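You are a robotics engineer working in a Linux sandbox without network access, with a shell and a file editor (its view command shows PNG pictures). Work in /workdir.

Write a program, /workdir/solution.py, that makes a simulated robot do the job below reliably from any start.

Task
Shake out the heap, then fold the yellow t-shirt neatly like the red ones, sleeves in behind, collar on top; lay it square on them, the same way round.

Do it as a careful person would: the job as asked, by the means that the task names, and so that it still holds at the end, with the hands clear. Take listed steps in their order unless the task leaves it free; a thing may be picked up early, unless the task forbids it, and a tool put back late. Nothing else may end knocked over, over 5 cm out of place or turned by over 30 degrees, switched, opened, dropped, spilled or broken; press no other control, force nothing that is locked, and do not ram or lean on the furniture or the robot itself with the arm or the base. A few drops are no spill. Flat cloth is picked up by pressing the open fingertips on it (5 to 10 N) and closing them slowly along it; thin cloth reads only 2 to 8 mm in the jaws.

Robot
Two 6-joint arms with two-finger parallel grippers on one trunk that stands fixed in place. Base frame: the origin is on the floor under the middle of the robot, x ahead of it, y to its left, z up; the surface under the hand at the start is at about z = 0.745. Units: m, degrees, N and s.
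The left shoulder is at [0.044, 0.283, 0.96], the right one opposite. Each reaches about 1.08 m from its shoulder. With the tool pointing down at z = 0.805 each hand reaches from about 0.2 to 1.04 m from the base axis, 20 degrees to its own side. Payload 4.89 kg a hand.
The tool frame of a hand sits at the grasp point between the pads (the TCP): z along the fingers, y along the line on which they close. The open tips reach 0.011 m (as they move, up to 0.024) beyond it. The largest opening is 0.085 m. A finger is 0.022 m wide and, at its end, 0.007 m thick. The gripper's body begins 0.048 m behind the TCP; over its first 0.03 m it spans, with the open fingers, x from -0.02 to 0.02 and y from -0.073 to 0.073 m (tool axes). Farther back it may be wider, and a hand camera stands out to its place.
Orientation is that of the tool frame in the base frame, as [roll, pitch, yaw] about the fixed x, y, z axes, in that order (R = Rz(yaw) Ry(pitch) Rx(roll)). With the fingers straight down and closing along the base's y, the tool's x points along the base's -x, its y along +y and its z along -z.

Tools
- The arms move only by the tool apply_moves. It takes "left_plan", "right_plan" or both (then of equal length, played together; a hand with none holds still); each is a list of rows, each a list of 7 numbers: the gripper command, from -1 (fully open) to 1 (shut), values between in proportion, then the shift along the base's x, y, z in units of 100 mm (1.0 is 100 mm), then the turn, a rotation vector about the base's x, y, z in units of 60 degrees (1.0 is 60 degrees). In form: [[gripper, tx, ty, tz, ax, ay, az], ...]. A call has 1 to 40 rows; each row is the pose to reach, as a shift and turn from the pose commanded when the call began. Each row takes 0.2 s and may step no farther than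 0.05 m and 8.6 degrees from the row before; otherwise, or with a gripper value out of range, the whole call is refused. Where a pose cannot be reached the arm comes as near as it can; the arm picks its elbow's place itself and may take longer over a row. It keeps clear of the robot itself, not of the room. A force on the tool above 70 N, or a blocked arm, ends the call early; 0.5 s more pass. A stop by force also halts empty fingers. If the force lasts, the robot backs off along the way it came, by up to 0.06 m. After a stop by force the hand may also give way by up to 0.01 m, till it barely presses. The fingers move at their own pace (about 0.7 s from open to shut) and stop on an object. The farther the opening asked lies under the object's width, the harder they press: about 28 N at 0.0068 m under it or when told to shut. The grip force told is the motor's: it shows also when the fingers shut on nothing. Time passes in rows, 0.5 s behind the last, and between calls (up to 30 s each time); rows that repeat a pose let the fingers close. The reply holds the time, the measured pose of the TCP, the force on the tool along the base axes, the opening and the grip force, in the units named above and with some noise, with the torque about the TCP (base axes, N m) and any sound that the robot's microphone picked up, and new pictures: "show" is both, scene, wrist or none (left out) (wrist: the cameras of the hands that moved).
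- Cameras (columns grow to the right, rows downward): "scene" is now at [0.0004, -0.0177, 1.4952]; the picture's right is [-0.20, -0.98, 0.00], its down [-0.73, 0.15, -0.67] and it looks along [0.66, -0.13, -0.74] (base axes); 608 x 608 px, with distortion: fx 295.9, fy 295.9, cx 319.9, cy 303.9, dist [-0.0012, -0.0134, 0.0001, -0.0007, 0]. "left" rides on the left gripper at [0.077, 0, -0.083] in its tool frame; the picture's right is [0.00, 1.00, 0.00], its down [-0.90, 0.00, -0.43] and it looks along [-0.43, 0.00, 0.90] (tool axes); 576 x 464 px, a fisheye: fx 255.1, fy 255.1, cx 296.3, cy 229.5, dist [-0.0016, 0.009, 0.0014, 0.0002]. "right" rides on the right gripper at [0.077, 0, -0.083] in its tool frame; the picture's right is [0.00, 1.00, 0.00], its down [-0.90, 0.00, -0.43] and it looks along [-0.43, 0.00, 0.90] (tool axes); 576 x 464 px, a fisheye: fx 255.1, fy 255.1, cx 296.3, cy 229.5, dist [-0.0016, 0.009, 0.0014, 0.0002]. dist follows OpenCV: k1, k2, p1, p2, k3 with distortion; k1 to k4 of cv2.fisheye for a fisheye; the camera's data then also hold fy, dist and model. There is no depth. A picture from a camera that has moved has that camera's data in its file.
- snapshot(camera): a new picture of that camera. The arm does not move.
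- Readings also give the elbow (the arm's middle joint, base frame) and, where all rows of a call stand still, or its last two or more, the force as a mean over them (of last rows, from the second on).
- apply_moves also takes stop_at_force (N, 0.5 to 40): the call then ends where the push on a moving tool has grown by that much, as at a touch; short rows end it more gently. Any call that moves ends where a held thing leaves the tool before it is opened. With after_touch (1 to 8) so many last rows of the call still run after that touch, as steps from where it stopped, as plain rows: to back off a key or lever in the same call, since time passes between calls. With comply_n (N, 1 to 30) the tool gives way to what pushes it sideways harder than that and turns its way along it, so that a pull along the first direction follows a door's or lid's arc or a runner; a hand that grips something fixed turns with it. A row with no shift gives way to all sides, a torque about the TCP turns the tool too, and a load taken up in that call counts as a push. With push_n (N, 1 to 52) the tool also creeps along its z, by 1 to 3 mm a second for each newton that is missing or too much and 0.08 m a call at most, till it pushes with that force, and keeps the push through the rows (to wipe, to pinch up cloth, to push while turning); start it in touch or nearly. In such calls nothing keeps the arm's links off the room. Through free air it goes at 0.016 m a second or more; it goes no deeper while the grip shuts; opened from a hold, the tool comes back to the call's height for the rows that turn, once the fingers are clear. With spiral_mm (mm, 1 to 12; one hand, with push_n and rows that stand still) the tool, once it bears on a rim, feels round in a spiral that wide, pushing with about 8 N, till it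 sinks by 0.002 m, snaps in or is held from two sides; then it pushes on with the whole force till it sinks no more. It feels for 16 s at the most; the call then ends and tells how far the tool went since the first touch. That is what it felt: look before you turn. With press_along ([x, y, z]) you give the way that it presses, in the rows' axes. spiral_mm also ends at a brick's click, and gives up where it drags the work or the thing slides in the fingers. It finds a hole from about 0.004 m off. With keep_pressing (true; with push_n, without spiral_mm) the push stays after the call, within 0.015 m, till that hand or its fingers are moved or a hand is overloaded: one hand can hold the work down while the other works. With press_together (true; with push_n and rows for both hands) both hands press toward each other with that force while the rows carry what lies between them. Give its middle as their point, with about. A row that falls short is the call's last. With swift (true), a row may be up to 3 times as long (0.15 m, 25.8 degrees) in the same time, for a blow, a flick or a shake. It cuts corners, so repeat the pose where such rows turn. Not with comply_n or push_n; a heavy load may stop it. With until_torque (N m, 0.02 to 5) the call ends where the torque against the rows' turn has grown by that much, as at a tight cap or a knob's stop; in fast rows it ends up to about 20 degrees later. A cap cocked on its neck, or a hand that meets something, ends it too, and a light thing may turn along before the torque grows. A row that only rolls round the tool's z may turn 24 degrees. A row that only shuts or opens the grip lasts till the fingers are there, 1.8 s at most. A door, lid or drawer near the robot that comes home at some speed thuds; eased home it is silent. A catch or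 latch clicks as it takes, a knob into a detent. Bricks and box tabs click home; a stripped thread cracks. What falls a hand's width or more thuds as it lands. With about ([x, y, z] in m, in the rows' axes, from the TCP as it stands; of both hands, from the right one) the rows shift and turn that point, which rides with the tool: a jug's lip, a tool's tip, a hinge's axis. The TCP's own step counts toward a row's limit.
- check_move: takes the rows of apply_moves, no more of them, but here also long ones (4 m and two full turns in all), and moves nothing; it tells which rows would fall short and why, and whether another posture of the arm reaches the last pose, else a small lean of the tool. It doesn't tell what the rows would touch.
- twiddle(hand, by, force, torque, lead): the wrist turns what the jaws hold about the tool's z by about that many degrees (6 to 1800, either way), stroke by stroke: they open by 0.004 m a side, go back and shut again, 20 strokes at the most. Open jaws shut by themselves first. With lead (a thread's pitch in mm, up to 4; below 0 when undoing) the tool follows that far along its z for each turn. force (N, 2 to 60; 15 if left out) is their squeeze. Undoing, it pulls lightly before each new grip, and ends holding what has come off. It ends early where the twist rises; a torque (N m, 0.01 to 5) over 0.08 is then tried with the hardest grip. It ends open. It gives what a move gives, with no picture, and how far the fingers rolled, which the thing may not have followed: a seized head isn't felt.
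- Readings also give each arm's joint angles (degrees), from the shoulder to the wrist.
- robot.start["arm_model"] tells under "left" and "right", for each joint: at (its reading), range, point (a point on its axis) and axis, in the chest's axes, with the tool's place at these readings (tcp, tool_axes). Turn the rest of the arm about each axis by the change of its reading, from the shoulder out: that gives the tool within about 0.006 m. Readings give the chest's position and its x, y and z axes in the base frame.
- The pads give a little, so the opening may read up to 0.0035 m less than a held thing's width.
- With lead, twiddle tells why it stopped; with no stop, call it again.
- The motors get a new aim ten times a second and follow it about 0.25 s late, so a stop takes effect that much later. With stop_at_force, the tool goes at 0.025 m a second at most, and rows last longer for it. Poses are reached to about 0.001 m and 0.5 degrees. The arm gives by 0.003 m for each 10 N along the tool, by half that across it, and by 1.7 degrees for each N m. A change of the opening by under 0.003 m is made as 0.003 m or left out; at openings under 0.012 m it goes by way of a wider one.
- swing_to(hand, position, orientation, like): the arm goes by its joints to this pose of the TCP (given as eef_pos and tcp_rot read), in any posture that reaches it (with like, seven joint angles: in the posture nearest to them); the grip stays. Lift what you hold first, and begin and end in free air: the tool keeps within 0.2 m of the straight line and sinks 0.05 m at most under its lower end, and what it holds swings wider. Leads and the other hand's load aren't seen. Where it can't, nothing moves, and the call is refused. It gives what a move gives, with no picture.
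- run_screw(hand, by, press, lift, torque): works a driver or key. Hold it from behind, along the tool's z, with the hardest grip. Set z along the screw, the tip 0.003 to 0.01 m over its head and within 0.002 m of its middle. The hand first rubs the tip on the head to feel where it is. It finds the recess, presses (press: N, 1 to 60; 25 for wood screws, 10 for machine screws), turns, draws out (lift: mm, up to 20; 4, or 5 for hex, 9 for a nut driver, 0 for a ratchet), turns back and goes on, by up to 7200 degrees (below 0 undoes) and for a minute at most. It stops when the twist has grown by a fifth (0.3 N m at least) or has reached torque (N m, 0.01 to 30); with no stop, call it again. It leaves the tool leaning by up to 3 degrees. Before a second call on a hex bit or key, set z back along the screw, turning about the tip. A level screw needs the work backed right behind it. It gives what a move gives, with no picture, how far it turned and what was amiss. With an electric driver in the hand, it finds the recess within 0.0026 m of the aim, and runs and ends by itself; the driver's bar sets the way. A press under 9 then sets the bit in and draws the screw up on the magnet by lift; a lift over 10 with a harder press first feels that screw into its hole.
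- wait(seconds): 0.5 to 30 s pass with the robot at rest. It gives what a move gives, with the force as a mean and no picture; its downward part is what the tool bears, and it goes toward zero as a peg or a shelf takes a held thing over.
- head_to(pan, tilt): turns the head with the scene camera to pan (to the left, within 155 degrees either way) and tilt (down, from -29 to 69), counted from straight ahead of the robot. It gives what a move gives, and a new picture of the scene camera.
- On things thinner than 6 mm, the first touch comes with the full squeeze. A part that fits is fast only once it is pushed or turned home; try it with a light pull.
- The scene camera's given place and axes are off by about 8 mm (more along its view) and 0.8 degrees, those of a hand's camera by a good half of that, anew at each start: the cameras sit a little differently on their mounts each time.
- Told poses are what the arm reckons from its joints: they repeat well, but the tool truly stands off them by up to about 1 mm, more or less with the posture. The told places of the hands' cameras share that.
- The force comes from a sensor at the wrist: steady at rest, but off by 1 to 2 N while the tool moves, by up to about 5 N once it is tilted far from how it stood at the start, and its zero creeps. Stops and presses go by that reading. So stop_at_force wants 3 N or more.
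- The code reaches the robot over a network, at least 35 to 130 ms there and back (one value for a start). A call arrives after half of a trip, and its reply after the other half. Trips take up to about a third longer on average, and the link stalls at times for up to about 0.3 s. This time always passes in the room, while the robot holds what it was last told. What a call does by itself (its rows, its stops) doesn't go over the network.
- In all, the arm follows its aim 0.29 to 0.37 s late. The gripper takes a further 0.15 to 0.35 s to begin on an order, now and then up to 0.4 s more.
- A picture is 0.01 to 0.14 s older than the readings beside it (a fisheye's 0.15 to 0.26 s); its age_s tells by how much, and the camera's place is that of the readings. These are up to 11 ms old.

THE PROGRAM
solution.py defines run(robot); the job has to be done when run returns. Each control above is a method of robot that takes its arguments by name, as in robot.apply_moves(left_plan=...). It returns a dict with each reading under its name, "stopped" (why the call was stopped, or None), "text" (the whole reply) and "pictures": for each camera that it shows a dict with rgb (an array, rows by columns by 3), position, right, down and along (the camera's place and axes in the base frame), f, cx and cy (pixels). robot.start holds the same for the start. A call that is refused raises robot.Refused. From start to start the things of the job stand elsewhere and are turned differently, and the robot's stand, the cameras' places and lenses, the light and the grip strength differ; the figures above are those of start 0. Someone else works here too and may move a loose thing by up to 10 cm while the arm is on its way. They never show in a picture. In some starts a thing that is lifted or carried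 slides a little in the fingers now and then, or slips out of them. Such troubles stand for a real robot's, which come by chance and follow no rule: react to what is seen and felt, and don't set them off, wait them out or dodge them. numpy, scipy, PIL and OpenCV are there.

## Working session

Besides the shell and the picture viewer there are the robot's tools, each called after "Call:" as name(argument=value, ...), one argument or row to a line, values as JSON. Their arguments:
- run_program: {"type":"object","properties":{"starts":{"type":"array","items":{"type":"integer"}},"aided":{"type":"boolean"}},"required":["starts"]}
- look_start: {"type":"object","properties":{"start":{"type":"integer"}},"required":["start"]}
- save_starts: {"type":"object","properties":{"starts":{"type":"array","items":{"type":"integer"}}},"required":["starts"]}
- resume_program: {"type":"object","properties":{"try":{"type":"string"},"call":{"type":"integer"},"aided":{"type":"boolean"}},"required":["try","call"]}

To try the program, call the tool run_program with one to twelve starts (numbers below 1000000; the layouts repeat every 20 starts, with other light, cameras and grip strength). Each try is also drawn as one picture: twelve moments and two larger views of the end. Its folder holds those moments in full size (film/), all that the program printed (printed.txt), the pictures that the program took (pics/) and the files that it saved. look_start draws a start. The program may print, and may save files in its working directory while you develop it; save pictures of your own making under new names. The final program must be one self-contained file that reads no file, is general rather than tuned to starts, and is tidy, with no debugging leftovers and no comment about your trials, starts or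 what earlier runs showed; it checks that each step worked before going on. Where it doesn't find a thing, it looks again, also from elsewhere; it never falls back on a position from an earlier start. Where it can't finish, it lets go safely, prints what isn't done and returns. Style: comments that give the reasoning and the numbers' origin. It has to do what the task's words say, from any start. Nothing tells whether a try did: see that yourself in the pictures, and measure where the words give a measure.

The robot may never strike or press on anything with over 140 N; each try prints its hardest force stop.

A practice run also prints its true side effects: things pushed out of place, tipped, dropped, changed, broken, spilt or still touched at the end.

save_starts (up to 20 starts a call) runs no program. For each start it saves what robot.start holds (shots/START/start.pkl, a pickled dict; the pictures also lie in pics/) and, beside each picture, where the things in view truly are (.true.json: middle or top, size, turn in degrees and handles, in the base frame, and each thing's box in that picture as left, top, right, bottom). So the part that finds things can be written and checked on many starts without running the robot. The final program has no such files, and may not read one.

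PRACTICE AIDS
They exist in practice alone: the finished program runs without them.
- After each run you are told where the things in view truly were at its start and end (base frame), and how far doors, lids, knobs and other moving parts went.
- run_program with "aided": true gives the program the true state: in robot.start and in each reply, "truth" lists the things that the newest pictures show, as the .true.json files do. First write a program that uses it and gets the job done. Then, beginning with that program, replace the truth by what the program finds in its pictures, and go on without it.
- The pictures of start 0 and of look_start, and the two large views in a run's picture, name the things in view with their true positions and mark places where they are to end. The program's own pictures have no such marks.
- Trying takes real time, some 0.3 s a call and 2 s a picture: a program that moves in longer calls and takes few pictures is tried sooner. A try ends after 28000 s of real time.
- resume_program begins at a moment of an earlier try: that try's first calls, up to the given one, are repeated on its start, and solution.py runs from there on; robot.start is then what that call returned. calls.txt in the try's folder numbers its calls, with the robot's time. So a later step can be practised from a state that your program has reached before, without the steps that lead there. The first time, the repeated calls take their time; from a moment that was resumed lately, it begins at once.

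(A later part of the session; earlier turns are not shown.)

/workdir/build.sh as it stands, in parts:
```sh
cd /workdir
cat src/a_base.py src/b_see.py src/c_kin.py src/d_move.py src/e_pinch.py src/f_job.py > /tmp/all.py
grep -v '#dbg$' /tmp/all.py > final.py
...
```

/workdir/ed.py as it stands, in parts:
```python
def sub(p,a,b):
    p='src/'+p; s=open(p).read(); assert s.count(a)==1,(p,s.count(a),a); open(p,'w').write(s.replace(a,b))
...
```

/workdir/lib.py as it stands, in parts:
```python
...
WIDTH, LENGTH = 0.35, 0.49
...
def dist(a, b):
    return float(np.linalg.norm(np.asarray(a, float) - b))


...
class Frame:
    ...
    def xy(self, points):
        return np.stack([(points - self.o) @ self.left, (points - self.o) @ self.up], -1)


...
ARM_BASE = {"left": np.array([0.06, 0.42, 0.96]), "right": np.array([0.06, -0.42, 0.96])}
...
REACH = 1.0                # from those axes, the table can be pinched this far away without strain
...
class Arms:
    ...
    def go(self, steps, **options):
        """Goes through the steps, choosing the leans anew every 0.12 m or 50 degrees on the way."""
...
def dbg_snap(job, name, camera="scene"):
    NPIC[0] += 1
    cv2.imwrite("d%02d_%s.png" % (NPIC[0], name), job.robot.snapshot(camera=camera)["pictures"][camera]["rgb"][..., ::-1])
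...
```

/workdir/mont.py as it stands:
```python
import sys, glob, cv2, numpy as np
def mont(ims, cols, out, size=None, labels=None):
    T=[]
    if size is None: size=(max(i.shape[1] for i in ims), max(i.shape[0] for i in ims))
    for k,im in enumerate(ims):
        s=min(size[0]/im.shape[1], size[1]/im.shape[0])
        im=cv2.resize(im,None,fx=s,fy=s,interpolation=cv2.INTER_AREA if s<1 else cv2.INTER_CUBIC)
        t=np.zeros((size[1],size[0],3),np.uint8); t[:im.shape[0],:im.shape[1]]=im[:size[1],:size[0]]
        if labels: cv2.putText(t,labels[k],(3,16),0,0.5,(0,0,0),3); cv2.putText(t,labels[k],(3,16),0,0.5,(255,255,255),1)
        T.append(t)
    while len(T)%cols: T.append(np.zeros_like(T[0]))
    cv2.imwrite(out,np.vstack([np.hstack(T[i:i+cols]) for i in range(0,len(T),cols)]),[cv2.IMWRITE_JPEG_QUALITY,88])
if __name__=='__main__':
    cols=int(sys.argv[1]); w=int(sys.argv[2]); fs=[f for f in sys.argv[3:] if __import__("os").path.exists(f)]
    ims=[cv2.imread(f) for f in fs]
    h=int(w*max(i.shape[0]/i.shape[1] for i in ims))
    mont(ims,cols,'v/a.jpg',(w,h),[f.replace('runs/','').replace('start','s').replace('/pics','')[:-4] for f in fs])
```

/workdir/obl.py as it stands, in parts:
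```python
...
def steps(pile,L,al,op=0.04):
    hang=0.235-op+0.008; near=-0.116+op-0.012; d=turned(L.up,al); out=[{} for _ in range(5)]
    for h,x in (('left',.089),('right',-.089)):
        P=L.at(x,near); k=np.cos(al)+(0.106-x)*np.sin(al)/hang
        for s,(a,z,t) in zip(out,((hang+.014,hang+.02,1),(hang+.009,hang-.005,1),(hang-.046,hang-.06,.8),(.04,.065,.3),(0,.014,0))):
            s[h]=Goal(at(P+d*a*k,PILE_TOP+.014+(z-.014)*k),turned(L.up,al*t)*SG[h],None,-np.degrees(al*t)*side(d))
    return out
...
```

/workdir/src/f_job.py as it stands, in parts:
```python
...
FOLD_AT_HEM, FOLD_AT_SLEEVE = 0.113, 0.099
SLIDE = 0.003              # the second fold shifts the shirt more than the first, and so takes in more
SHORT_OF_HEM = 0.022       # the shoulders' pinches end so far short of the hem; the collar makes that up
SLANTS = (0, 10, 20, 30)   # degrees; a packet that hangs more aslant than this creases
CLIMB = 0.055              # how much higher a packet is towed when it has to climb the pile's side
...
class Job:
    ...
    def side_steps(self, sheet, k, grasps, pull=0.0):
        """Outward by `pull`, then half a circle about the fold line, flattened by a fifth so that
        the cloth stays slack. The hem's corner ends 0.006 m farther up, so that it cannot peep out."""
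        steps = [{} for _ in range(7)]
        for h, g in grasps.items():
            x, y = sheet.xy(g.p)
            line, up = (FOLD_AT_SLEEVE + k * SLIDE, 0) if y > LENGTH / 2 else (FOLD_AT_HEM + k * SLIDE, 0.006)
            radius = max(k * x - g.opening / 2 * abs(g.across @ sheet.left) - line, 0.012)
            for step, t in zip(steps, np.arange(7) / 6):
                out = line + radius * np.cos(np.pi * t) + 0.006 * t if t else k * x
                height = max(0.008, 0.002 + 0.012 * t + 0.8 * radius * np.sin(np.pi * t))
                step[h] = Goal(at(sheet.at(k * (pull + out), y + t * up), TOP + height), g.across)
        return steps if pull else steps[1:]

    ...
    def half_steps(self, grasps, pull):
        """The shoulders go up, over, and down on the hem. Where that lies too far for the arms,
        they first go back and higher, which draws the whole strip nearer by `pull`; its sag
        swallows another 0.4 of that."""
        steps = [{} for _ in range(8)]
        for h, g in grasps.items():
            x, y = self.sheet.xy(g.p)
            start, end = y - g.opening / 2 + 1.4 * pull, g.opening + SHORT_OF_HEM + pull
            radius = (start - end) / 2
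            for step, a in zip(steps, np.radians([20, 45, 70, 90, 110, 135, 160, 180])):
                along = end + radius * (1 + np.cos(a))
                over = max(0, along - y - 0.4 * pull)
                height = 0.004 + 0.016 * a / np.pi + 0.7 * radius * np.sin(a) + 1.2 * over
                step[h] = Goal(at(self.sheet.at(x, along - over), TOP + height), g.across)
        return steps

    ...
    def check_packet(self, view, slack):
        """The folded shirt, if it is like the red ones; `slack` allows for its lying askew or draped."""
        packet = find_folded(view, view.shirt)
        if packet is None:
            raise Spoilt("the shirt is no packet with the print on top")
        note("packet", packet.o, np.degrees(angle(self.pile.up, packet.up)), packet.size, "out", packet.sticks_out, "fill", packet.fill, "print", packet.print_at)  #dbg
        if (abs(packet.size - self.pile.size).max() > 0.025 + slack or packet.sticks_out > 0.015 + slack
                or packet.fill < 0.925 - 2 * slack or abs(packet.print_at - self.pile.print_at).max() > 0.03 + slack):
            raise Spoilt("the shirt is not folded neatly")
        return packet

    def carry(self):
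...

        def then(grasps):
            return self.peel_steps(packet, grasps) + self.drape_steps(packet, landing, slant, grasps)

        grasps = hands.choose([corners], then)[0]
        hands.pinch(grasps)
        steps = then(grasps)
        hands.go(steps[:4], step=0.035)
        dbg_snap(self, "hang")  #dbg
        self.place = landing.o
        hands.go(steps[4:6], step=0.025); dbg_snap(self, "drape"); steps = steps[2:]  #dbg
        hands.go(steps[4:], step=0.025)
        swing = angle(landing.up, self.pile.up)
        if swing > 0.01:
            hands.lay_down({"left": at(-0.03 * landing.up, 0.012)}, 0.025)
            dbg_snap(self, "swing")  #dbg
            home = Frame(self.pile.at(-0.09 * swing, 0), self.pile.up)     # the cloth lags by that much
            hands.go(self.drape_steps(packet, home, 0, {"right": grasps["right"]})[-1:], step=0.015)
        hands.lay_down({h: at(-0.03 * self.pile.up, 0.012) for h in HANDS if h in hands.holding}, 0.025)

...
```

```bash
cd /workdir && sed -n '/STEP carry/,$p' runs/044_start1010/log.txt | cut -c1-220; echo; sed -n '/STEP carry/,$p' runs/032_start50/log.txt | cut -c1-260; ls runs/044_start1010 | grep png; cat seq.py
```

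```text
STEP carry 182.5
   mv66 t=186.9 r=1206 18 ('l', [0.4046, 0.5392, 1.0922], [0, 0], [-0.1, 0.2, -0.2], 0.0852) ('r', [0.6223, 0.1328, 1.1431], [4, 4], [-0.1, 0.0, -0.2], 0.0852)  
packet [0.617, 0.163] 15.669 [0.195, 0.231] out 0.003 fill 0.997 print [0.008, -0.055]
   strain 0.914 6 {'rrack': (0.9, 4)}
   mv67 t=191.3 r=1212 18 ('l', [0.4049, 0.5391, 1.0922], [0, 0], [0.0, 0.2, 0.2], 0.0852) ('r', [0.3423, -0.2745, 1.1417], [16, 8], [-0.6, -0.9, -0.3], 0.0852)  
pile [0.425, -0.215] [0.964, -0.267] [0.202, 0.225] [0.011, -0.056]
  landing [0.0, 0.0] 0.0 slant 0.0
  choice 0.537 0.277 ['left', 'right'] {} skew 0.0
   mv68 t=197.6 r=1220 23 ('l', [0.5146, 0.2411, 0.8448], [0, 0], [-0.3, 0.5, 0.1], 0.04) ('r', [0.5213, 0.0839, 0.8448], [0, 0], [-0.1, 0.2, 0.0], 0.0404)  
  aim [-0.003, -0.004]
  aim [0.005, -0.009]
   mv69 t=198.9 r=1226 2 ('l', [0.5116, 0.2375, 0.8004], [0, 0], [0.3, 0.1, 0.5], 0.04) ('r', [0.5267, 0.0748, 0.8006], [0, 0], [0.2, 0.4, 0.3], 0.0404)  
   mv70 t=201.0 r=1246 2 ('l', [0.5125, 0.2372, 0.7752], [0, 0], [-0.8, 0.2, 3.1], 0.0404) ('r', [0.5276, 0.0751, 0.7745], [0, 0], [-0.7, 0.0, 3.0], 0.0404) stopped in row 2 (left hand): the force on the tool changed by 
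   mv71 t=201.8 r=1256 1 ('l', [0.512, 0.237, 0.7749], [0, 0], [-1.0, 0.9, 4.1], 0.0404) ('r', [0.5271, 0.0749, 0.774], [0, 0], [0.1, 0.4, 3.9], 0.0404)  
   mv72 t=203.3 r=1277 1 ('l', [0.5132, 0.237, 0.7762], [0, 0], [0.6, 0.0, 8.7], 0.0081) ('r', [0.5281, 0.0758, 0.7754], [0, 0], [1.1, 1.5, 7.3], 0.0064)  
   mv73 t=209.4 r=1349 25 ('l', [0.5613, -0.1655, 1.0254], [0, -25], [-1.3, -0.3, -1.3], 0.0075) ('r', [0.5237, -0.3238, 1.0258], [-12, -22], [0.9, 3.3, -0.9], 0.0056)  
   mv74 t=211.4 r=1372 6 ('l', [0.5035, -0.1485, 0.945], [0, -25], [-0.8, -1.3, -0.6], 0.0075) ('r', [0.4661, -0.3072, 0.9462], [-12, -22], [0.7, 3.0, -0.2], 0.0056)  
   mv75 t=214.0 r=1407 9 ('l', [0.3626, -0.1099, 0.8206], [0, -25], [-0.2, -0.9, 0.6], 0.0075) ('r', [0.3254, -0.2683, 0.8228], [-12, -22], [3.7, 1.0, 6.0], 0.0056)  
   mv76 t=216.2 r=1431 1 ('l', [0.3627, -0.1092, 0.8204], [0, -25], [-0.9, 0.3, 0.2], 0.0244) ('r', [0.3258, -0.2678, 0.8236], [-12, -22], [0.1, 1.8, 0.0], 0.0248)  
   mv77 t=217.4 r=1444 3 ('l', [0.3109, -0.0916, 0.8549], [0, -35], [-1.0, 0.2, -0.3], 0.0244) ('r', [0.2747, -0.251, 0.8546], [-17, -30], [0.7, 2.2, -1.2], 0.0248)  
STEP square_up 217.4
   strain 0.907 8 {'rrack': (0.9, 6)}
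   mv78 t=224.3 r=1455 30 ('l', [0.4049, 0.5397, 1.0929], [0, 0], [0.0, -0.4, -0.4], 0.0852) ('r', [0.3419, -0.2742, 1.1409], [16, 8], [-0.6, -0.8, -0.2], 0.0852)  
tracked [0.426, -0.215] [0.956, -0.292]
packet [0.423, -0.23] -3.673 [0.204, 0.235] out 0.007 fill 0.943 print [0.014, -0.07]
  off 0.023 [-0.015, 0.001]
STEP pat_flat 224.3
  choice 0.144 0.034 ['right'] {} skew 0.0
   mv79 t=229.8 r=1461 22 ('r', [0.3687, -0.128, 0.8385], [-1, -5], [-0.1, 0.5, 0.2], 0.0352)  
   mv80 t=231.7 r=1480 1 ('r', [0.3693, -0.1279, 0.819], [-2, -5], [-1.2, 1.2, 5.9], 0.0296) stopped in row 1 (right hand): the force on the tool changed by as much as was asked; the commanded pose now lies on the row's 
   mv81 t=233.9 r=1495 8 ('r', [0.3338, -0.2452, 0.8361], [-7, -24], [0.3, 1.7, -0.9], 0.0345)  
   mv82 t=235.7 r=1523 1 ('r', [0.3345, -0.2448, 0.8206], [-7, -24], [-0.7, 1.3, 4.2], 0.0348) stopped in row 1 (right hand): the force on the tool changed by as much as was asked; the commanded pose now lies on the row'
   mv83 t=237.6 r=1539 6 ('r', [0.4332, -0.2585, 0.8381], [-4, -14], [0.3, 1.3, -0.4], 0.0348)  
   mv84 t=239.5 r=1562 1 ('r', [0.4338, -0.2586, 0.8175], [-4, -14], [0.1, 1.1, 4.2], 0.0348) stopped in row 1 (right hand): the force on the tool changed by as much as was asked; the commanded pose now lies on the row's
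   mv85 t=240.9 r=1578 4 ('r', [0.4464, -0.2168, 0.8386], [-3, -10], [0.0, 0.5, 0.2], 0.0345)  
   mv86 t=242.8 r=1601 1 ('r', [0.4471, -0.2168, 0.82], [-3, -9], [-0.7, 0.5, 4.3], 0.0348) stopped in row 1 (right hand): the force on the tool changed by as much as was asked; the commanded pose now lies on the row's l
   mv87 t=244.2 r=1613 4 ('r', [0.4585, -0.1759, 0.8388], [-1, -5], [0.2, 0.4, 0.2], 0.0348)  
   mv88 t=246.1 r=1630 1 ('r', [0.4592, -0.1758, 0.8202], [-2, -5], [-1.0, 0.0, 4.8], 0.0348) stopped in row 1 (right hand): the force on the tool changed by as much as was asked; the commanded pose now lies on the row's
   mv89 t=247.8 r=1643 5 ('r', [0.5223, -0.1749, 0.838], [-1, -5], [0.1, 0.6, 0.5], 0.0348)  
   mv90 t=249.8 r=1667 1 ('r', [0.5226, -0.1742, 0.8177], [-2, -5], [-0.6, 0.5, 4.4], 0.0348) stopped in row 1 (right hand): the force on the tool changed by as much as was asked; the commanded pose now lies on the row's
   mv91 t=252.0 r=1678 7 ('r', [0.4859, -0.2938, 0.8372], [-6, -19], [0.0, 1.4, -0.3], 0.0348)  
   mv92 t=253.9 r=1691 1 ('r', [0.4859, -0.2942, 0.8159], [-6, -19], [-0.7, 1.2, 3.3], 0.0348) stopped in row 1 (right hand): the force on the tool changed by as much as was asked; the commanded pose now lies on the row'
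   strain 0.911 5 {'rrack': (0.9, 3)}
   mv93 t=259.7 r=1705 25 ('l', [0.4048, 0.54, 1.0925], [0, 0], [0.7, 0.4, 0.0], 0.0852) ('r', [0.3431, -0.273, 1.1412], [16, 8], [-0.4, -1.1, -0.3], 0.0848)  
tracked [0.428, -0.211] [0.956, -0.292]
packet [0.422, -0.226] -4.581 [0.202, 0.234] out 0.005 fill 0.958 print [0.012, -0.07]
  off 0.026 [-0.016, -0.001]
   mv94 t=262.5 r=1708 9 ('r', [0.4306, -0.2114, 1.0122], [-8, 0], [0.0, 0.9, 0.3], 0.0848)  

STEP carry 184.2
   mv66 t=188.8 r=998 18 ('l', [0.3971, 0.5403, 1.0943], [0, 0], [0.5, 0.1, -0.4], 0.0851) ('r', [0.6224, 0.155, 1.1433], [6, 6], [0.9, -0.6, -0.3], 0.0851)  
TRUTH carry open 0.27 top 0.797 [[0.715, 0.2, 0.769], [0.721, 0.147, 0.759], [0.585, 0.17, 0.75], [0.575, 0.269, 0.765]] [0.681, 0.169, 0.776] box [[0.497, 0.281, 0.76], [0.504, 0.083, 0.75], [0.731, 0.091, 0.759], [0.731, 0.263, 0.752]]
packet [0.611, 0.183] 14.975 [0.198, 0.238] out 0.0 fill 0.984 print [0.004, -0.06]
   strain 0.755 6 {'rrack': (0.8, 4)}
   mv67 t=193.4 r=1002 18 ('l', [0.3971, 0.5404, 1.0943], [0, 0], [0.3, -0.1, 0.1], 0.0851) ('r', [0.3434, -0.2716, 1.1429], [16, 8], [1.2, -0.4, -0.1], 0.0851)   RED [0.428, -0.213]
pile [0.425, -0.21] [0.965, -0.263] [0.206, 0.229] [0.011, -0.056]
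  landing [0.0, 0.0] -0.0 slant 0.0
  choice 0.435 0.204 ['left', 'right'] {} skew 0.0
   mv68 t=199.8 r=1010 23 ('l', [0.5096, 0.2638, 0.8463], [0, 0], [0.6, 0.3, 0.0], 0.0399) ('r', [0.5132, 0.1015, 0.8451], [0, 0], [0.7, -0.6, 0.6], 0.0403)   RED [0.428, -0.213]
  aim [-0.006, -0.002]
  aim [0.002, 0.0]
   mv69 t=201.1 r=1014 2 ('l', [0.5031, 0.2618, 0.8016], [0, 0], [0.2, 0.0, 0.4], 0.0399) ('r', [0.5157, 0.1019, 0.8005], [0, 0], [0.6, 0.2, 0.7], 0.0403)   RED [0.428, -0.213]
   mv70 t=203.0 r=1030 2 ('l', [0.504, 0.2618, 0.7745], [0, 0], [0.0, 0.6, 6.8], 0.0403) ('r', [0.5159, 0.1022, 0.7741], [0, 0], [0.8, -0.6, 7.8], 0.0413)   RED [0.428, -0.213]
   mv71 t=204.6 r=1048 1 ('l', [0.5029, 0.2619, 0.776], [0, 0], [-2.1, 0.6, 11.3], 0.0059) ('r', [0.5164, 0.1025, 0.776], [0, 0], [2.3, -0.1, 11.2], 0.0073)   RED [0.428, -0.213]
   mv72 t=210.9 r=1116 26 ('l', [0.5711, -0.162, 1.0347], [-11, -11], [0.7, 0.3, -0.2], 0.0056) ('r', [0.5241, -0.3149, 1.0346], [0, -16], [0.8, 1.5, 0.2], 0.0069)   RED [0.428, -0.213]
   mv73 t=213.0 r=1138 6 ('l', [0.5131, -0.1467, 0.9555], [-11, -11], [0.9, 0.4, 0.2], 0.0056) ('r', [0.4667, -0.2988, 0.9543], [0, -16], [0.1, 1.1, 1.2], 0.0069)   RED [0.428, -0.213]
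   mv74 t=215.7 r=1174 9 ('l', [0.3628, -0.1011, 0.8224], [0, -25], [0.7, -1.3, 1.1], 0.0056) ('r', [0.3259, -0.2566, 0.8229], [-12, -22], [2.7, 1.1, 5.8], 0.0073)   RED [0.428, -0.213]
   mv75 t=217.5 r=1194 1 ('l', [0.3626, -0.1011, 0.8222], [0, -25], [0.3, 0.1, 1.2], 0.0248) ('r', [0.3259, -0.2564, 0.8227], [-12, -22], [0.2, 1.0, 2.0], 0.0248)   RED [0.428, -0.213]
   mv76 t=218.9 r=1205 3 ('l', [0.3105, -0.0834, 0.8567], [0, -35], [0.9, 0.4, 1.0], 0.0248) ('r', [0.276, -0.2396, 0.856], [-17, -30], [0.9, 1.4, 0.6], 0.0251)   RED [0.428, -0.213]
STEP square_up 218.9
   strain 0.73 8 {'rrack': (0.7, 6)}
   mv77 t=225.6 r=1212 29 ('l', [0.3969, 0.5407, 1.0938], [0, 0], [0.3, 0.1, 0.2], 0.0851) ('r', [0.3431, -0.2695, 1.1428], [16, 8], [0.5, -0.9, -0.1], 0.0851)   RED [0.428, -0.213]
TRUTH stack open 0.3 top 0.825 [[0.564, -0.234, 0.795], [0.528, -0.342, 0.784], [0.459, -0.225, 0.792], [0.472, -0.141, 0.797]] [0.515, -0.258, 0.793] box [[0.289, -0.272, 0.802], [0.508, -0.367, 0.768], [0.58, -0.166, 0.779], [0.358, -0.092, 0.795]]
tracked [0.427, -0.211] [0.965, -0.263]
packet [0.431, -0.224] -2.997 [0.218, 0.234] out 0.007 fill 0.952 print [0.014, -0.068]
  off 0.024 [-0.012, 0.008]
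STEP pat_flat 225.6
  choice 0.121 0.039 ['right'] {} skew 0.0
   mv78 t=231.4 r=1218 22 ('r', [0.3667, -0.1271, 0.8397], [0, 0], [0.9, -0.1, 0.7], 0.0353)   RED [0.428, -0.213]
   mv79 t=233.4 r=1238 1 ('r', [0.3677, -0.127, 0.8182], [0, 0], [0.2, -0.6, 5.5], 0.0356) stopped in row 1 (right hand): the force on the tool changed by as much as was asked; the commanded pose now lies on the row's line, as far along as the tool got  RED [0
   mv80 t=235.6 r=1254 7 ('r', [0.3348, -0.2448, 0.837], [-5, -19], [0.7, 0.9, 1.5], 0.0353)   RED [0.428, -0.213]
   mv81 t=237.4 r=1273 1 ('r', [0.335, -0.2441, 0.8193], [-5, -20], [-0.1, 0.0, 6.3], 0.0356) stopped in row 1 (right hand): the force on the tool changed by as much as was asked; the commanded pose now lies on the row's line, as far along as the tool got  RED
   mv82 t=239.4 r=1286 6 ('r', [0.4358, -0.2546, 0.8382], [-4, -14], [0.9, 0.3, 0.8], 0.0353)   RED [0.428, -0.213]
   mv83 t=241.3 r=1308 1 ('r', [0.4362, -0.2545, 0.8179], [-4, -14], [-0.7, -0.2, 5.3], 0.0356) stopped in row 1 (right hand): the force on the tool changed by as much as was asked; the commanded pose now lies on the row's line, as far along as the tool got  R
   mv84 t=242.9 r=1317 4 ('r', [0.4466, -0.214, 0.8392], [-1, -5], [0.9, 0.2, 0.5], 0.0353)   RED [0.428, -0.213]
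   mv85 t=244.9 r=1335 1 ('r', [0.4471, -0.2139, 0.8167], [-2, -5], [-0.7, -0.8, 4.5], 0.0356) stopped in row 1 (right hand): the force on the tool changed by as much as was asked; the commanded pose now lies on the row's line, as far along as the tool got  RE
   mv86 t=246.5 r=1350 4 ('r', [0.4573, -0.1728, 0.8395], [0, 0], [0.7, -0.1, 0.7], 0.0353)   RED [0.428, -0.213]
   mv87 t=248.4 r=1370 1 ('r', [0.4579, -0.1726, 0.8204], [0, 0], [0.4, -0.6, 4.8], 0.0356) stopped in row 1 (right hand): the force on the tool changed by as much as was asked; the commanded pose now lies on the row's line, as far along as the tool got  RED [
   mv88 t=250.2 r=1382 5 ('r', [0.5216, -0.1692, 0.8386], [0, 0], [0.4, 0.0, 1.2], 0.0353)   RED [0.428, -0.213]
   mv89 t=252.1 r=1400 1 ('r', [0.5217, -0.169, 0.8181], [0, 0], [0.3, -1.2, 5.0], 0.0356) stopped in row 1 (right hand): the force on the tool changed by as much as was asked; the commanded pose now lies on the row's line, as far along as the tool got  RED [0
   mv90 t=254.3 r=1411 7 ('r', [0.4885, -0.2893, 0.8377], [-4, -14], [0.8, 0.4, 1.5], 0.0353)   RED [0.428, -0.213]
   mv91 t=256.3 r=1426 1 ('r', [0.4887, -0.2891, 0.8162], [-4, -14], [-0.6, 0.1, 4.8], 0.0356) stopped in row 1 (right hand): the force on the tool changed by as much as was asked; the commanded pose now lies on the row's line, as far along as the tool got  RE
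   strain 0.734 5 {'rrack': (0.7, 3)}
   mv92 t=261.6 r=1443 22 ('l', [0.3968, 0.5405, 1.0938], [0, 0], [0.7, 0.1, 0.1], 0.0851) ('r', [0.3441, -0.2698, 1.1413], [16, 8], [1.0, -0.9, 0.0], 0.0851)   RED [0.428, -0.213]
TRUTH stack open 0.3 top 0.818 [[0.564, -0.234, 0.795], [0.528, -0.343, 0.784], [0.457, -0.225, 0.791], [0.472, -0.14, 0.796]] [0.516, -0.259, 0.792] box [[0.288, -0.272, 0.799], [0.508, -0.367, 0.766], [0.579, -0.166, 0.779], [0.357, -0.091, 0.792]]
tracked [0.432, -0.214] [0.965, -0.263]
packet [0.428, -0.225] -3.867 [0.219, 0.237] out 0.007 fill 0.942 print [0.012, -0.066]
  off 0.026 [-0.012, -0.002]
   mv93 t=264.6 r=1446 9 ('r', [0.4347, -0.2146, 1.0123], [-8, 0], [0.6, -0.3, 0.8], 0.0851)   RED [0.428, -0.213]
TRUTH final open 0.3 top 0.818 [[0.564, -0.234, 0.795], [0.528, -0.343, 0.784], [0.457, -0.225, 0.791], [0.472, -0.14, 0.796]] [0.516, -0.259, 0.792] box [[0.288, -0.272, 0.799], [0.508, -0.367, 0.766], [0.579, -0.166, 0.779], [0.357, -0.091, 0.792]]
d01_pile.png
d02_pile.png
d03_shake_out.png
d04_aim.png
d05_left.png
d06_aim.png
d07_left.png
d08_shake_out.png
d09_lay_flat.png
d10_aim.png
d11_aim.png
d12_lay_flat.png
d13_fold_left_side.png
d14_fold_left_side.png
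d15_aim.png
d16_aim.png
d17_fold_left_side.png
d18_fold_right_side.png
d19_aim.png
d20_aim.png
d21_fold_right_side.png
d22_fold_in_half.png
d23_aim.png
d24_aim.png
d25_hem.png
d26_hem.png
d27_carry.png
d28_pile.png
d29_aim.png
d30_aim.png
d31_hang.png
d32_drape.png
d33_stack.png
d34_stack.png
d35_final.png
film.png
import glob,cv2,re,sys,numpy as np
from mont import mont
ims=[];L=[]
run,pat=sys.argv[1],sys.argv[2]
for s in sys.argv[3:]:
    s,first=s.split(':'); first=int(first)
    fs=sorted(glob.glob(f'runs/{run}_start{s}/d*.png'),key=lambda f:int(f.split('/d')[1].split('_')[0]))
    for f in fs:
        n=int(f.split('/d')[1].split('_')[0]); im=cv2.imread(f); m=im.shape[0]
        if n>=first and re.search(pat,f.split('/')[-1]) and m>400:
            ims.append(im[int(m*.08):int(m*.85),int(m*.1):int(m*.9)]); L.append(f[14:-4])
mont(ims,8,'v/a.jpg',(240,230),L)
```

```bash
cd /workdir && python3 seq.py 044 "fold|carry|stack" 1009:17 && grep -n "side\|strip\|STEP\|refit\|neck\|pull" runs/044_start1009/log.txt | cut -c1-200 | head -60; cat src/x_dbg.py src/y_var.py src/z_exp.py
```

```text
1:STEP survey 0.0
10:STEP shake_out 15.8
41:STEP lay_flat 85.5
59:  neck -0.003 [0.052, -0.058]
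60:STEP fold_left_side 120.9
66:  pull 0.073
67:  side -1 0.022 0.17
68:  side -1 0.38 0.211
81:  side -1 0.02 0.108
82:  side -1 0.38 0.082
83:refit -0.001
84:  neck 0.0 [0.055, -0.055]
85:STEP fold_right_side 157.2
86:  side 1 0.015 0.175
87:  side 1 0.38 0.239
100:  side 1 0.016 0.121
101:  side 1 0.38 0.241
113:  side 1 0.013 0.117
114:  side 1 0.38 0.108
115:STEP fold_in_half 197.4
116:strip [0.942, -0.311] [-0.995, -0.097] [0.194, 0.489] [0.214, 0.212, 0.206, 0.2, 0.195, 0.189, 0.183, 0.179] 0.108
125:  pull 0.105 0.0 [array([ 21.65063509, -12.5       ]), array([0., 0.])]
132:STEP carry 223.2
152:STEP square_up 255.1
176:STEP pat_flat 287.4
198:STEP shake_out 320.8
284:STEP lay_flat 487.9
301:  neck 0.001 [0.058, -0.056]
302:STEP fold_left_side 527.1
308:  pull 0.074
309:  side -1 0.022 0.171
310:  side -1 0.38 0.216
323:  side -1 0.024 0.112
324:  side -1 0.38 0.091
325:refit -0.001
326:  neck -0.002 [0.054, -0.058]
327:STEP fold_right_side 561.7
328:  side 1 0.016 0.172
329:  side 1 0.38 0.255
343:  side 1 0.017 0.114
344:  side 1 0.38 0.245
357:  side 1 0.013 0.114
358:  side 1 0.38 0.112
359:STEP fold_in_half 601.0
360:strip [0.931, -0.305] [-0.992, -0.126] [0.207, 0.485] [0.219, 0.228, 0.219, 0.212, 0.207, 0.2, 0.196, 0.188] 0.115
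372:strip [0.963, -0.302] [-0.991, -0.131] [0.204, 0.488] [0.211, 0.221, 0.216, 0.21, 0.205, 0.199, 0.195, 0.187] 0.111
381:  pull 0.105 0.038 [array([ 21.65063509, -12.5       ]), array([0., 0.])]
388:STEP carry 645.4
408:STEP square_up 679.7
433:STEP pat_flat 713.9
import os, re, time
T0 = time.time()
START = int(re.findall(r"start(\d+)", os.getcwd())[-1]) if "start" in os.getcwd() else -1
LOG = open("log.txt", "w") if START >= 0 else None
NPIC = [0]
MAX_CLOCK = 1e9
class Enough(Exception): pass
def note(*a):
    print(*[np.round(x, 3).tolist() if isinstance(x, (np.ndarray, float)) else x for x in a], file=LOG, flush=True)
def dbg_move(s, rows, short):
    L = s.reply; s.calls = getattr(s, "calls", 0) + 1
    note("   mv%d t=%.1f r=%.0f" % (s.calls, L["clock"], time.time() - T0), len(next(iter(rows.values()))), *[(h[0], L[h + "_eef_pos"], np.round(s.now(h).lean).astype(int).tolist(), L[h + "_wrist_force"], L[h + "_gripper_width"]) for h in rows], L["stopped"] or "", "SHORT" if short else "", *["RED %s" % t["centre"][:2] for t in L.get("truth") or [] if "red" in t["name"] and t["centre"][2] > 0.77])
    if short and not L["stopped"]: note(L["text"])
    if L["clock"] > MAX_CLOCK and not s.holding and not getattr(s, "over", 0):
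        s.over = 1; raise Enough()
def dbg_terms(s, keys):
    out = {}
    for n, key in enumerate(keys):
        b = {}
        for h, g in key.items():
            b[h] = posture(h, g.p, tool(g.across, g.lean), s.table)[1]
            for k, v in posture.terms.items():
                if v[0] > out.get(h[0] + k, (0.3,))[0]: out[h[0] + k] = (round(float(v[0]), 1), n)
        if len(b) == 2:
            c = crowding(*b.values())[0, 0]
            if c > out.get("crowd", (0.3,))[0]: out["crowd"] = (round(float(c), 1), n)
    return out
def dbg_strain(s, part, leans, standing):
    P = [posture(h, g.p, tool(g.across, leans[h]), s.table) for h, g in part.items()]
    balls = [p[1] for p in P] + list(standing)
    return float(sum(p[0][0] for p in P) + crowding(*balls)[0, 0])
def dbg_choice(s, r):
    note("  choice", float(r[0]), float(r[2]), list(r[1]), dbg_terms(s, next(iter(r[1].values())).keys[0]), "skew %.1f" % next(iter(r[1].values())).keys[1])
def dbg_view(name, w, mask=None, pts=(), lines=()):
    im = w.rgb[..., ::-1].copy()
    if mask is not None: cv2.drawContours(im, cv2.findContours(mask.astype(np.uint8), cv2.RETR_LIST, 1)[0], -1, (255, 0, 255), 1)
    for p in pts: cv2.circle(im, tuple(w.pixel(p).round().astype(int).tolist()), 3, (0, 0, 255), 1)
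    for l in lines: cv2.polylines(im, [w.pixel(np.array(l)).round().astype(np.int32)], True, (255, 0, 0), 1)
    NPIC[0] += 1
    if LOG: cv2.imwrite("d%02d_%s.png" % (NPIC[0], name), im)
def dbg_truth(s, tag):
    for t in s.reply.get("truth") or []:
        if "yellow" in t["name"]: note("TRUTH", tag, "open", t["lies_open"], "top", t["top_z"], t["own_corners"], t["neck"], "box", t["corners"])
def dbg_end(job):
    try:
        P = job.pile; h = job.hands
        h.go([{"right": Goal(at(P.o + 0.0 * job.table.u, 0.99), -job.table.v, OPEN, give=15)}], show="wrist")
        dbg_view("final", View(h.picture("right"), P.o, 0.22, 0.001, PILE_TOP + 0.015, job.table.u)); dbg_truth(h, "final")
    except Exception as e:
        note("dbg_end", e)
def dbg_snap(job, name, camera="scene"):
    NPIC[0] += 1
    cv2.imwrite("d%02d_%s.png" % (NPIC[0], name), job.robot.snapshot(camera=camera)["pictures"][camera]["rgb"][..., ::-1])
def dbg_aim(cam, p, z, pts=(), again=False, name="aim", half=0.11):
    NPIC[0] -= again
    v = View(cam, p, half, 0.001, z + 0.004)
    dbg_view(name, v, closed(opened(v.yellow, 2), 3), [p] + list(pts))
def dbg_force(job):
    global FORCE
    if job.step == FORCE:
        FORCE = None; raise Spoilt("forced")
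MAX_CLOCK = 740
EXPS = {}
import pickle, glob
RUN = int(re.findall(r"runs/(\d+)", os.getcwd())[-1]) if "runs/" in os.getcwd() else -1
def dbg_state(job):
    if LOG:
        pack = lambda o: (type(o).__name__, vars(o)) if isinstance(o, (Frame, Table)) else (None, o)
        pickle.dump(dict(step=job.step, clock=job.hands.reply["clock"], **{k: pack(getattr(job, k)) for k in "table pile pile_shape sheet place bias".split()}),
                    open("state_%07.1f_%s.pkl" % (job.hands.reply["clock"], job.step), "wb"))
def run(robot):
    job = Job(robot)
    if robot.start["clock"] > 1:
        d = sorted(glob.glob("/workdir/runs/*_start%d/pics/000_scene.png" % START))[0][:-9]
        job.hands.cast = {n: colour_cast(dict(rgb=cv2.imread(d + n + ".png")[..., ::-1])) for n in ("scene", "left", "right")}
        f = sorted(glob.glob("/workdir/runs/*_start%d/state_%07.1f_*.pkl" % (START, robot.start["clock"])))[0]
        s = pickle.load(open(f, "rb")); job.resume_at = s.pop("step"); s.pop("clock"); note("RESUME", f, EXPS.get(RUN))
        for k, (c, v) in s.items():
            if c: o = object.__new__(globals()[c]); vars(o).update(v); v = o
            setattr(job, k, v)
        job.hands.table = job.table
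    try:
        job.work()
        dbg_end(job)
    except Enough:
        print("cut short")
```

View /workdir/v/a.jpg

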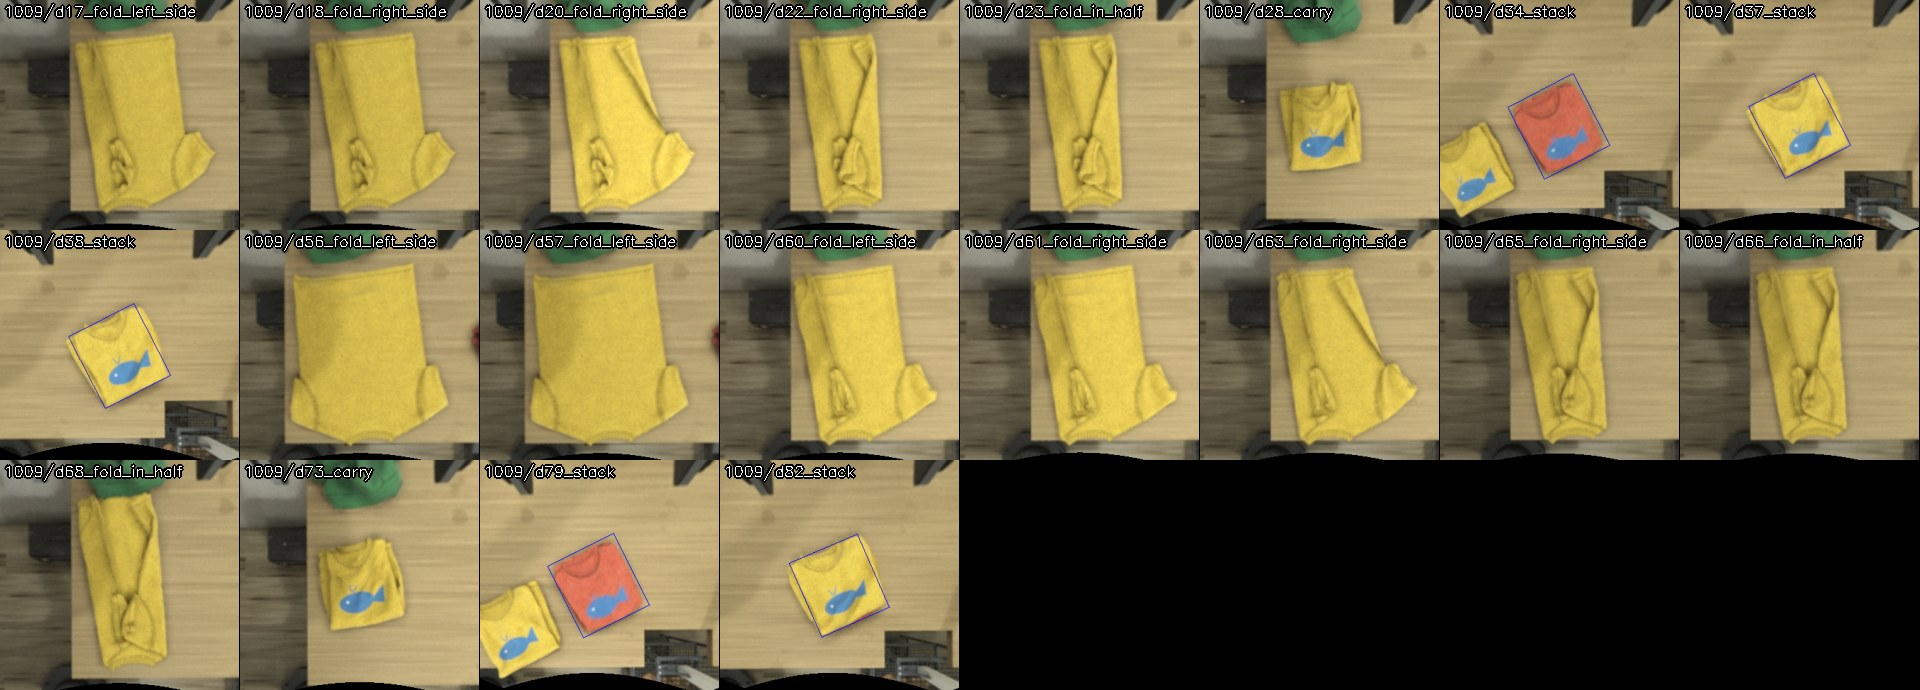

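```bash
cd /workdir && mkdir -p old/src9 && cp src/* old/src9/ && cat ed.py && python3 - <<'EOF'
from ed import sub
f='src/f_job.py'
sub(f,'''SHORT_OF_HEM = 0.022       # the shoulders' pinches end so far short of the hem; the collar makes that up
''','''BULGE = 0.008              # a side that one hand folds, an end at a time, bulges that far above the hem
SHORT_OF_HEM = 0.022       # the shoulders' pinches end so far short of the hem; the collar makes that up
SHRINK = 0.008             # towing draws a packet's ends together by that much
ROUNDING = np.array([0.008, 0.014])    # the pile's rounded edges show it smaller than a red shirt's 0.215 x 0.244 m
''')
sub(f,'''            line, up = (FOLD_AT_SLEEVE + k * SLIDE, 0) if y > LENGTH / 2 else (FOLD_AT_HEM + k * SLIDE, 0.006)
''','''            line, up = (FOLD_AT_SLEEVE, 0) if y > LENGTH / 2 else (FOLD_AT_HEM - BULGE * (len(grasps) == 1), 0.006)
            line += k * SLIDE
''')
sub(f,'''        steps = [{} for _ in range(8)]
        for h, g in grasps.items():
            x, y = self.sheet.xy(g.p)
            start, end = y - g.opening / 2 + 1.4 * pull, g.opening + SHORT_OF_HEM + pull
''','''        steps = [{} for _ in range(8)]
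        to_be_towed = dist(self.pile.o, ARM_BASE["left"][:2]) > REACH + 0.12     # a slanted drape reaches that far
        for h, g in grasps.items():
            x, y = self.sheet.xy(g.p)
            start, end = y - g.opening / 2 + 1.4 * pull, g.opening + SHORT_OF_HEM + 2 * SHRINK * to_be_towed + pull
''')
sub(f,'''        if (abs(packet.size - self.pile.size).max() > 0.025 + slack or packet.sticks_out > 0.015 + slack
''','''        if (abs(packet.size - self.pile.size - ROUNDING).max() > 0.025 + slack or packet.sticks_out > 0.015 + slack
''')
sub(f,'''        dbg_snap(self, "hang")  #dbg
''','')
sub(f,'''        hands.go(steps[4:6], step=0.025); dbg_snap(self, "drape"); steps = steps[2:]  #dbg
''','')
sub(f,'''            dbg_snap(self, "swing")  #dbg
''','')
EOF
grep -h "^   mv.*'l'.*'r'" runs/044_start100[0-8]/log.txt | head -0
for s in 1000 1001 1002 1003 1004 1005 1006 1007 1008 1009 1010 1011; do echo -n "$s: "; awk '/STEP carry/{f=1;n=0} f&&/^   mv/{n++; a[n]=$0} /STEP square_up/{if(f){for(i=1;i<=n;i++) if (a[i] ~ / (6|7|8|9|10|11|12) \(.l/ && i>5) last=a[i]; f=0}} END{print last}' runs/044_start$s/log.txt | cut -c1-200; done
```

```text
def sub(p,a,b):
    p='src/'+p; s=open(p).read(); assert s.count(a)==1,(p,s.count(a),a); open(p,'w').write(s.replace(a,b))
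def between(p,a,b,new):
    p='src/'+p; s=open(p).read(); i=s.index(a); j=s.index(b,i); open(p,'w').write(s[:i]+new+s[j:])
1000:    mv78 t=210.6 r=1453 11 ('l', [0.4657, -0.3969, 0.8217], [0, -16], [-0.3, -0.8, 0.8], 0.0051) ('r', [0.4406, -0.5742, 0.8224], [0, 0], [1.2, 0.9, 1.3], 0.0061)  
1001:    mv171 t=459.9 r=2499 12 ('l', [0.6046, -0.3522, 0.8232], [11, -11], [0.1, 0.4, 0.4], 0.0056) ('r', [0.5661, -0.5165, 0.8244], [6, -6], [1.3, 1.9, 2.2], 0.0068)  
1002:    mv71 t=197.5 r=1335 12 ('l', [0.6275, -0.374, 0.8207], [12, -22], [-0.2, 0.0, 0.7], 0.0065) ('r', [0.5521, -0.538, 0.824], [0, 0], [0.6, 0.2, 0.2], 0.0076)  
1003:    mv76 t=207.6 r=1381 11 ('l', [0.5115, -0.5212, 0.816], [18, -43], [3.3, -0.4, 0.9], 0.0056) ('r', [0.5826, -0.6921, 0.8239], [-6, 6], [0.8, 2.4, 2.6], 0.0071)  
1004:    mv74 t=205.1 r=1470 12 ('l', [0.4289, -0.4513, 0.8202], [0, -25], [0.4, -1.9, 0.1], 0.0061) ('r', [0.354, -0.6219, 0.8231], [0, 0], [1.8, 0.5, 2.7], 0.0061)  
1005:    mv75 t=196.3 r=1371 9 ('l', [0.4429, -0.3781, 0.8233], [0, -16], [-0.4, -0.4, 0.3], 0.007) ('r', [0.4894, -0.5325, 0.8249], [-8, 0], [2.3, 0.5, 2.7], 0.0059)  
1006:    mv74 t=200.4 r=1315 9 ('l', [0.5598, -0.4039, 0.8203], [12, -22], [0.4, -0.4, 0.2], 0.006) ('r', [0.5956, -0.5671, 0.823], [0, 0], [1.3, 1.0, 0.8], 0.0068)  
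1007:    mv75 t=213.2 r=1473 9 ('l', [0.4888, -0.3507, 0.822], [6, -6], [0.8, 0.3, 0.4], 0.007) ('r', [0.5733, -0.5044, 0.8236], [-5, 9], [1.9, -0.5, 2.6], 0.007)  
1008:    mv70 t=197.8 r=1362 9 ('l', [0.3529, -0.4419, 0.8222], [-12, -22], [3.1, 1.5, 1.8], 0.0059) ('r', [0.3883, -0.6156, 0.8235], [-6, 6], [1.2, 0.8, 0.8], 0.0068)  
1009:    mv253 t=676.5 r=3130 12 ('l', [0.4493, -0.5408, 0.7773], [17, -30], [-0.8, 0.5, 2.8], 0.0061) ('r', [0.5377, -0.7203, 0.783], [-2, 4], [0.3, 1.1, 1.5], 0.0064)  
1010:    mv75 t=214.0 r=1407 9 ('l', [0.3626, -0.1099, 0.8206], [0, -25], [-0.2, -0.9, 0.6], 0.0075) ('r', [0.3254, -0.2683, 0.8228], [-12, -22], [3.7, 1.0, 6.0], 0.0056)  
1011:    mv76 t=211.2 r=1475 11 ('l', [0.4916, -0.3996, 0.8249], [0, -16], [2.0, 0.5, 5.8], 0.0065) ('r', [0.5102, -0.5724, 0.8236], [0, 0], [0.4, 0.8, 0.9], 0.0068)  Traceback (most recent call last):
  File "<stdin>", line 3, in <module>
  File "/workdir/ed.py", line 2, in sub
    p='src/'+p; s=open(p).read(); assert s.count(a)==1,(p,s.count(a),a); open(p,'w').write(s.replace(a,b))
                  ~~~~^^^
FileNotFoundError: [Errno 2] No such file or directory: 'src/src/f_job.py'
```

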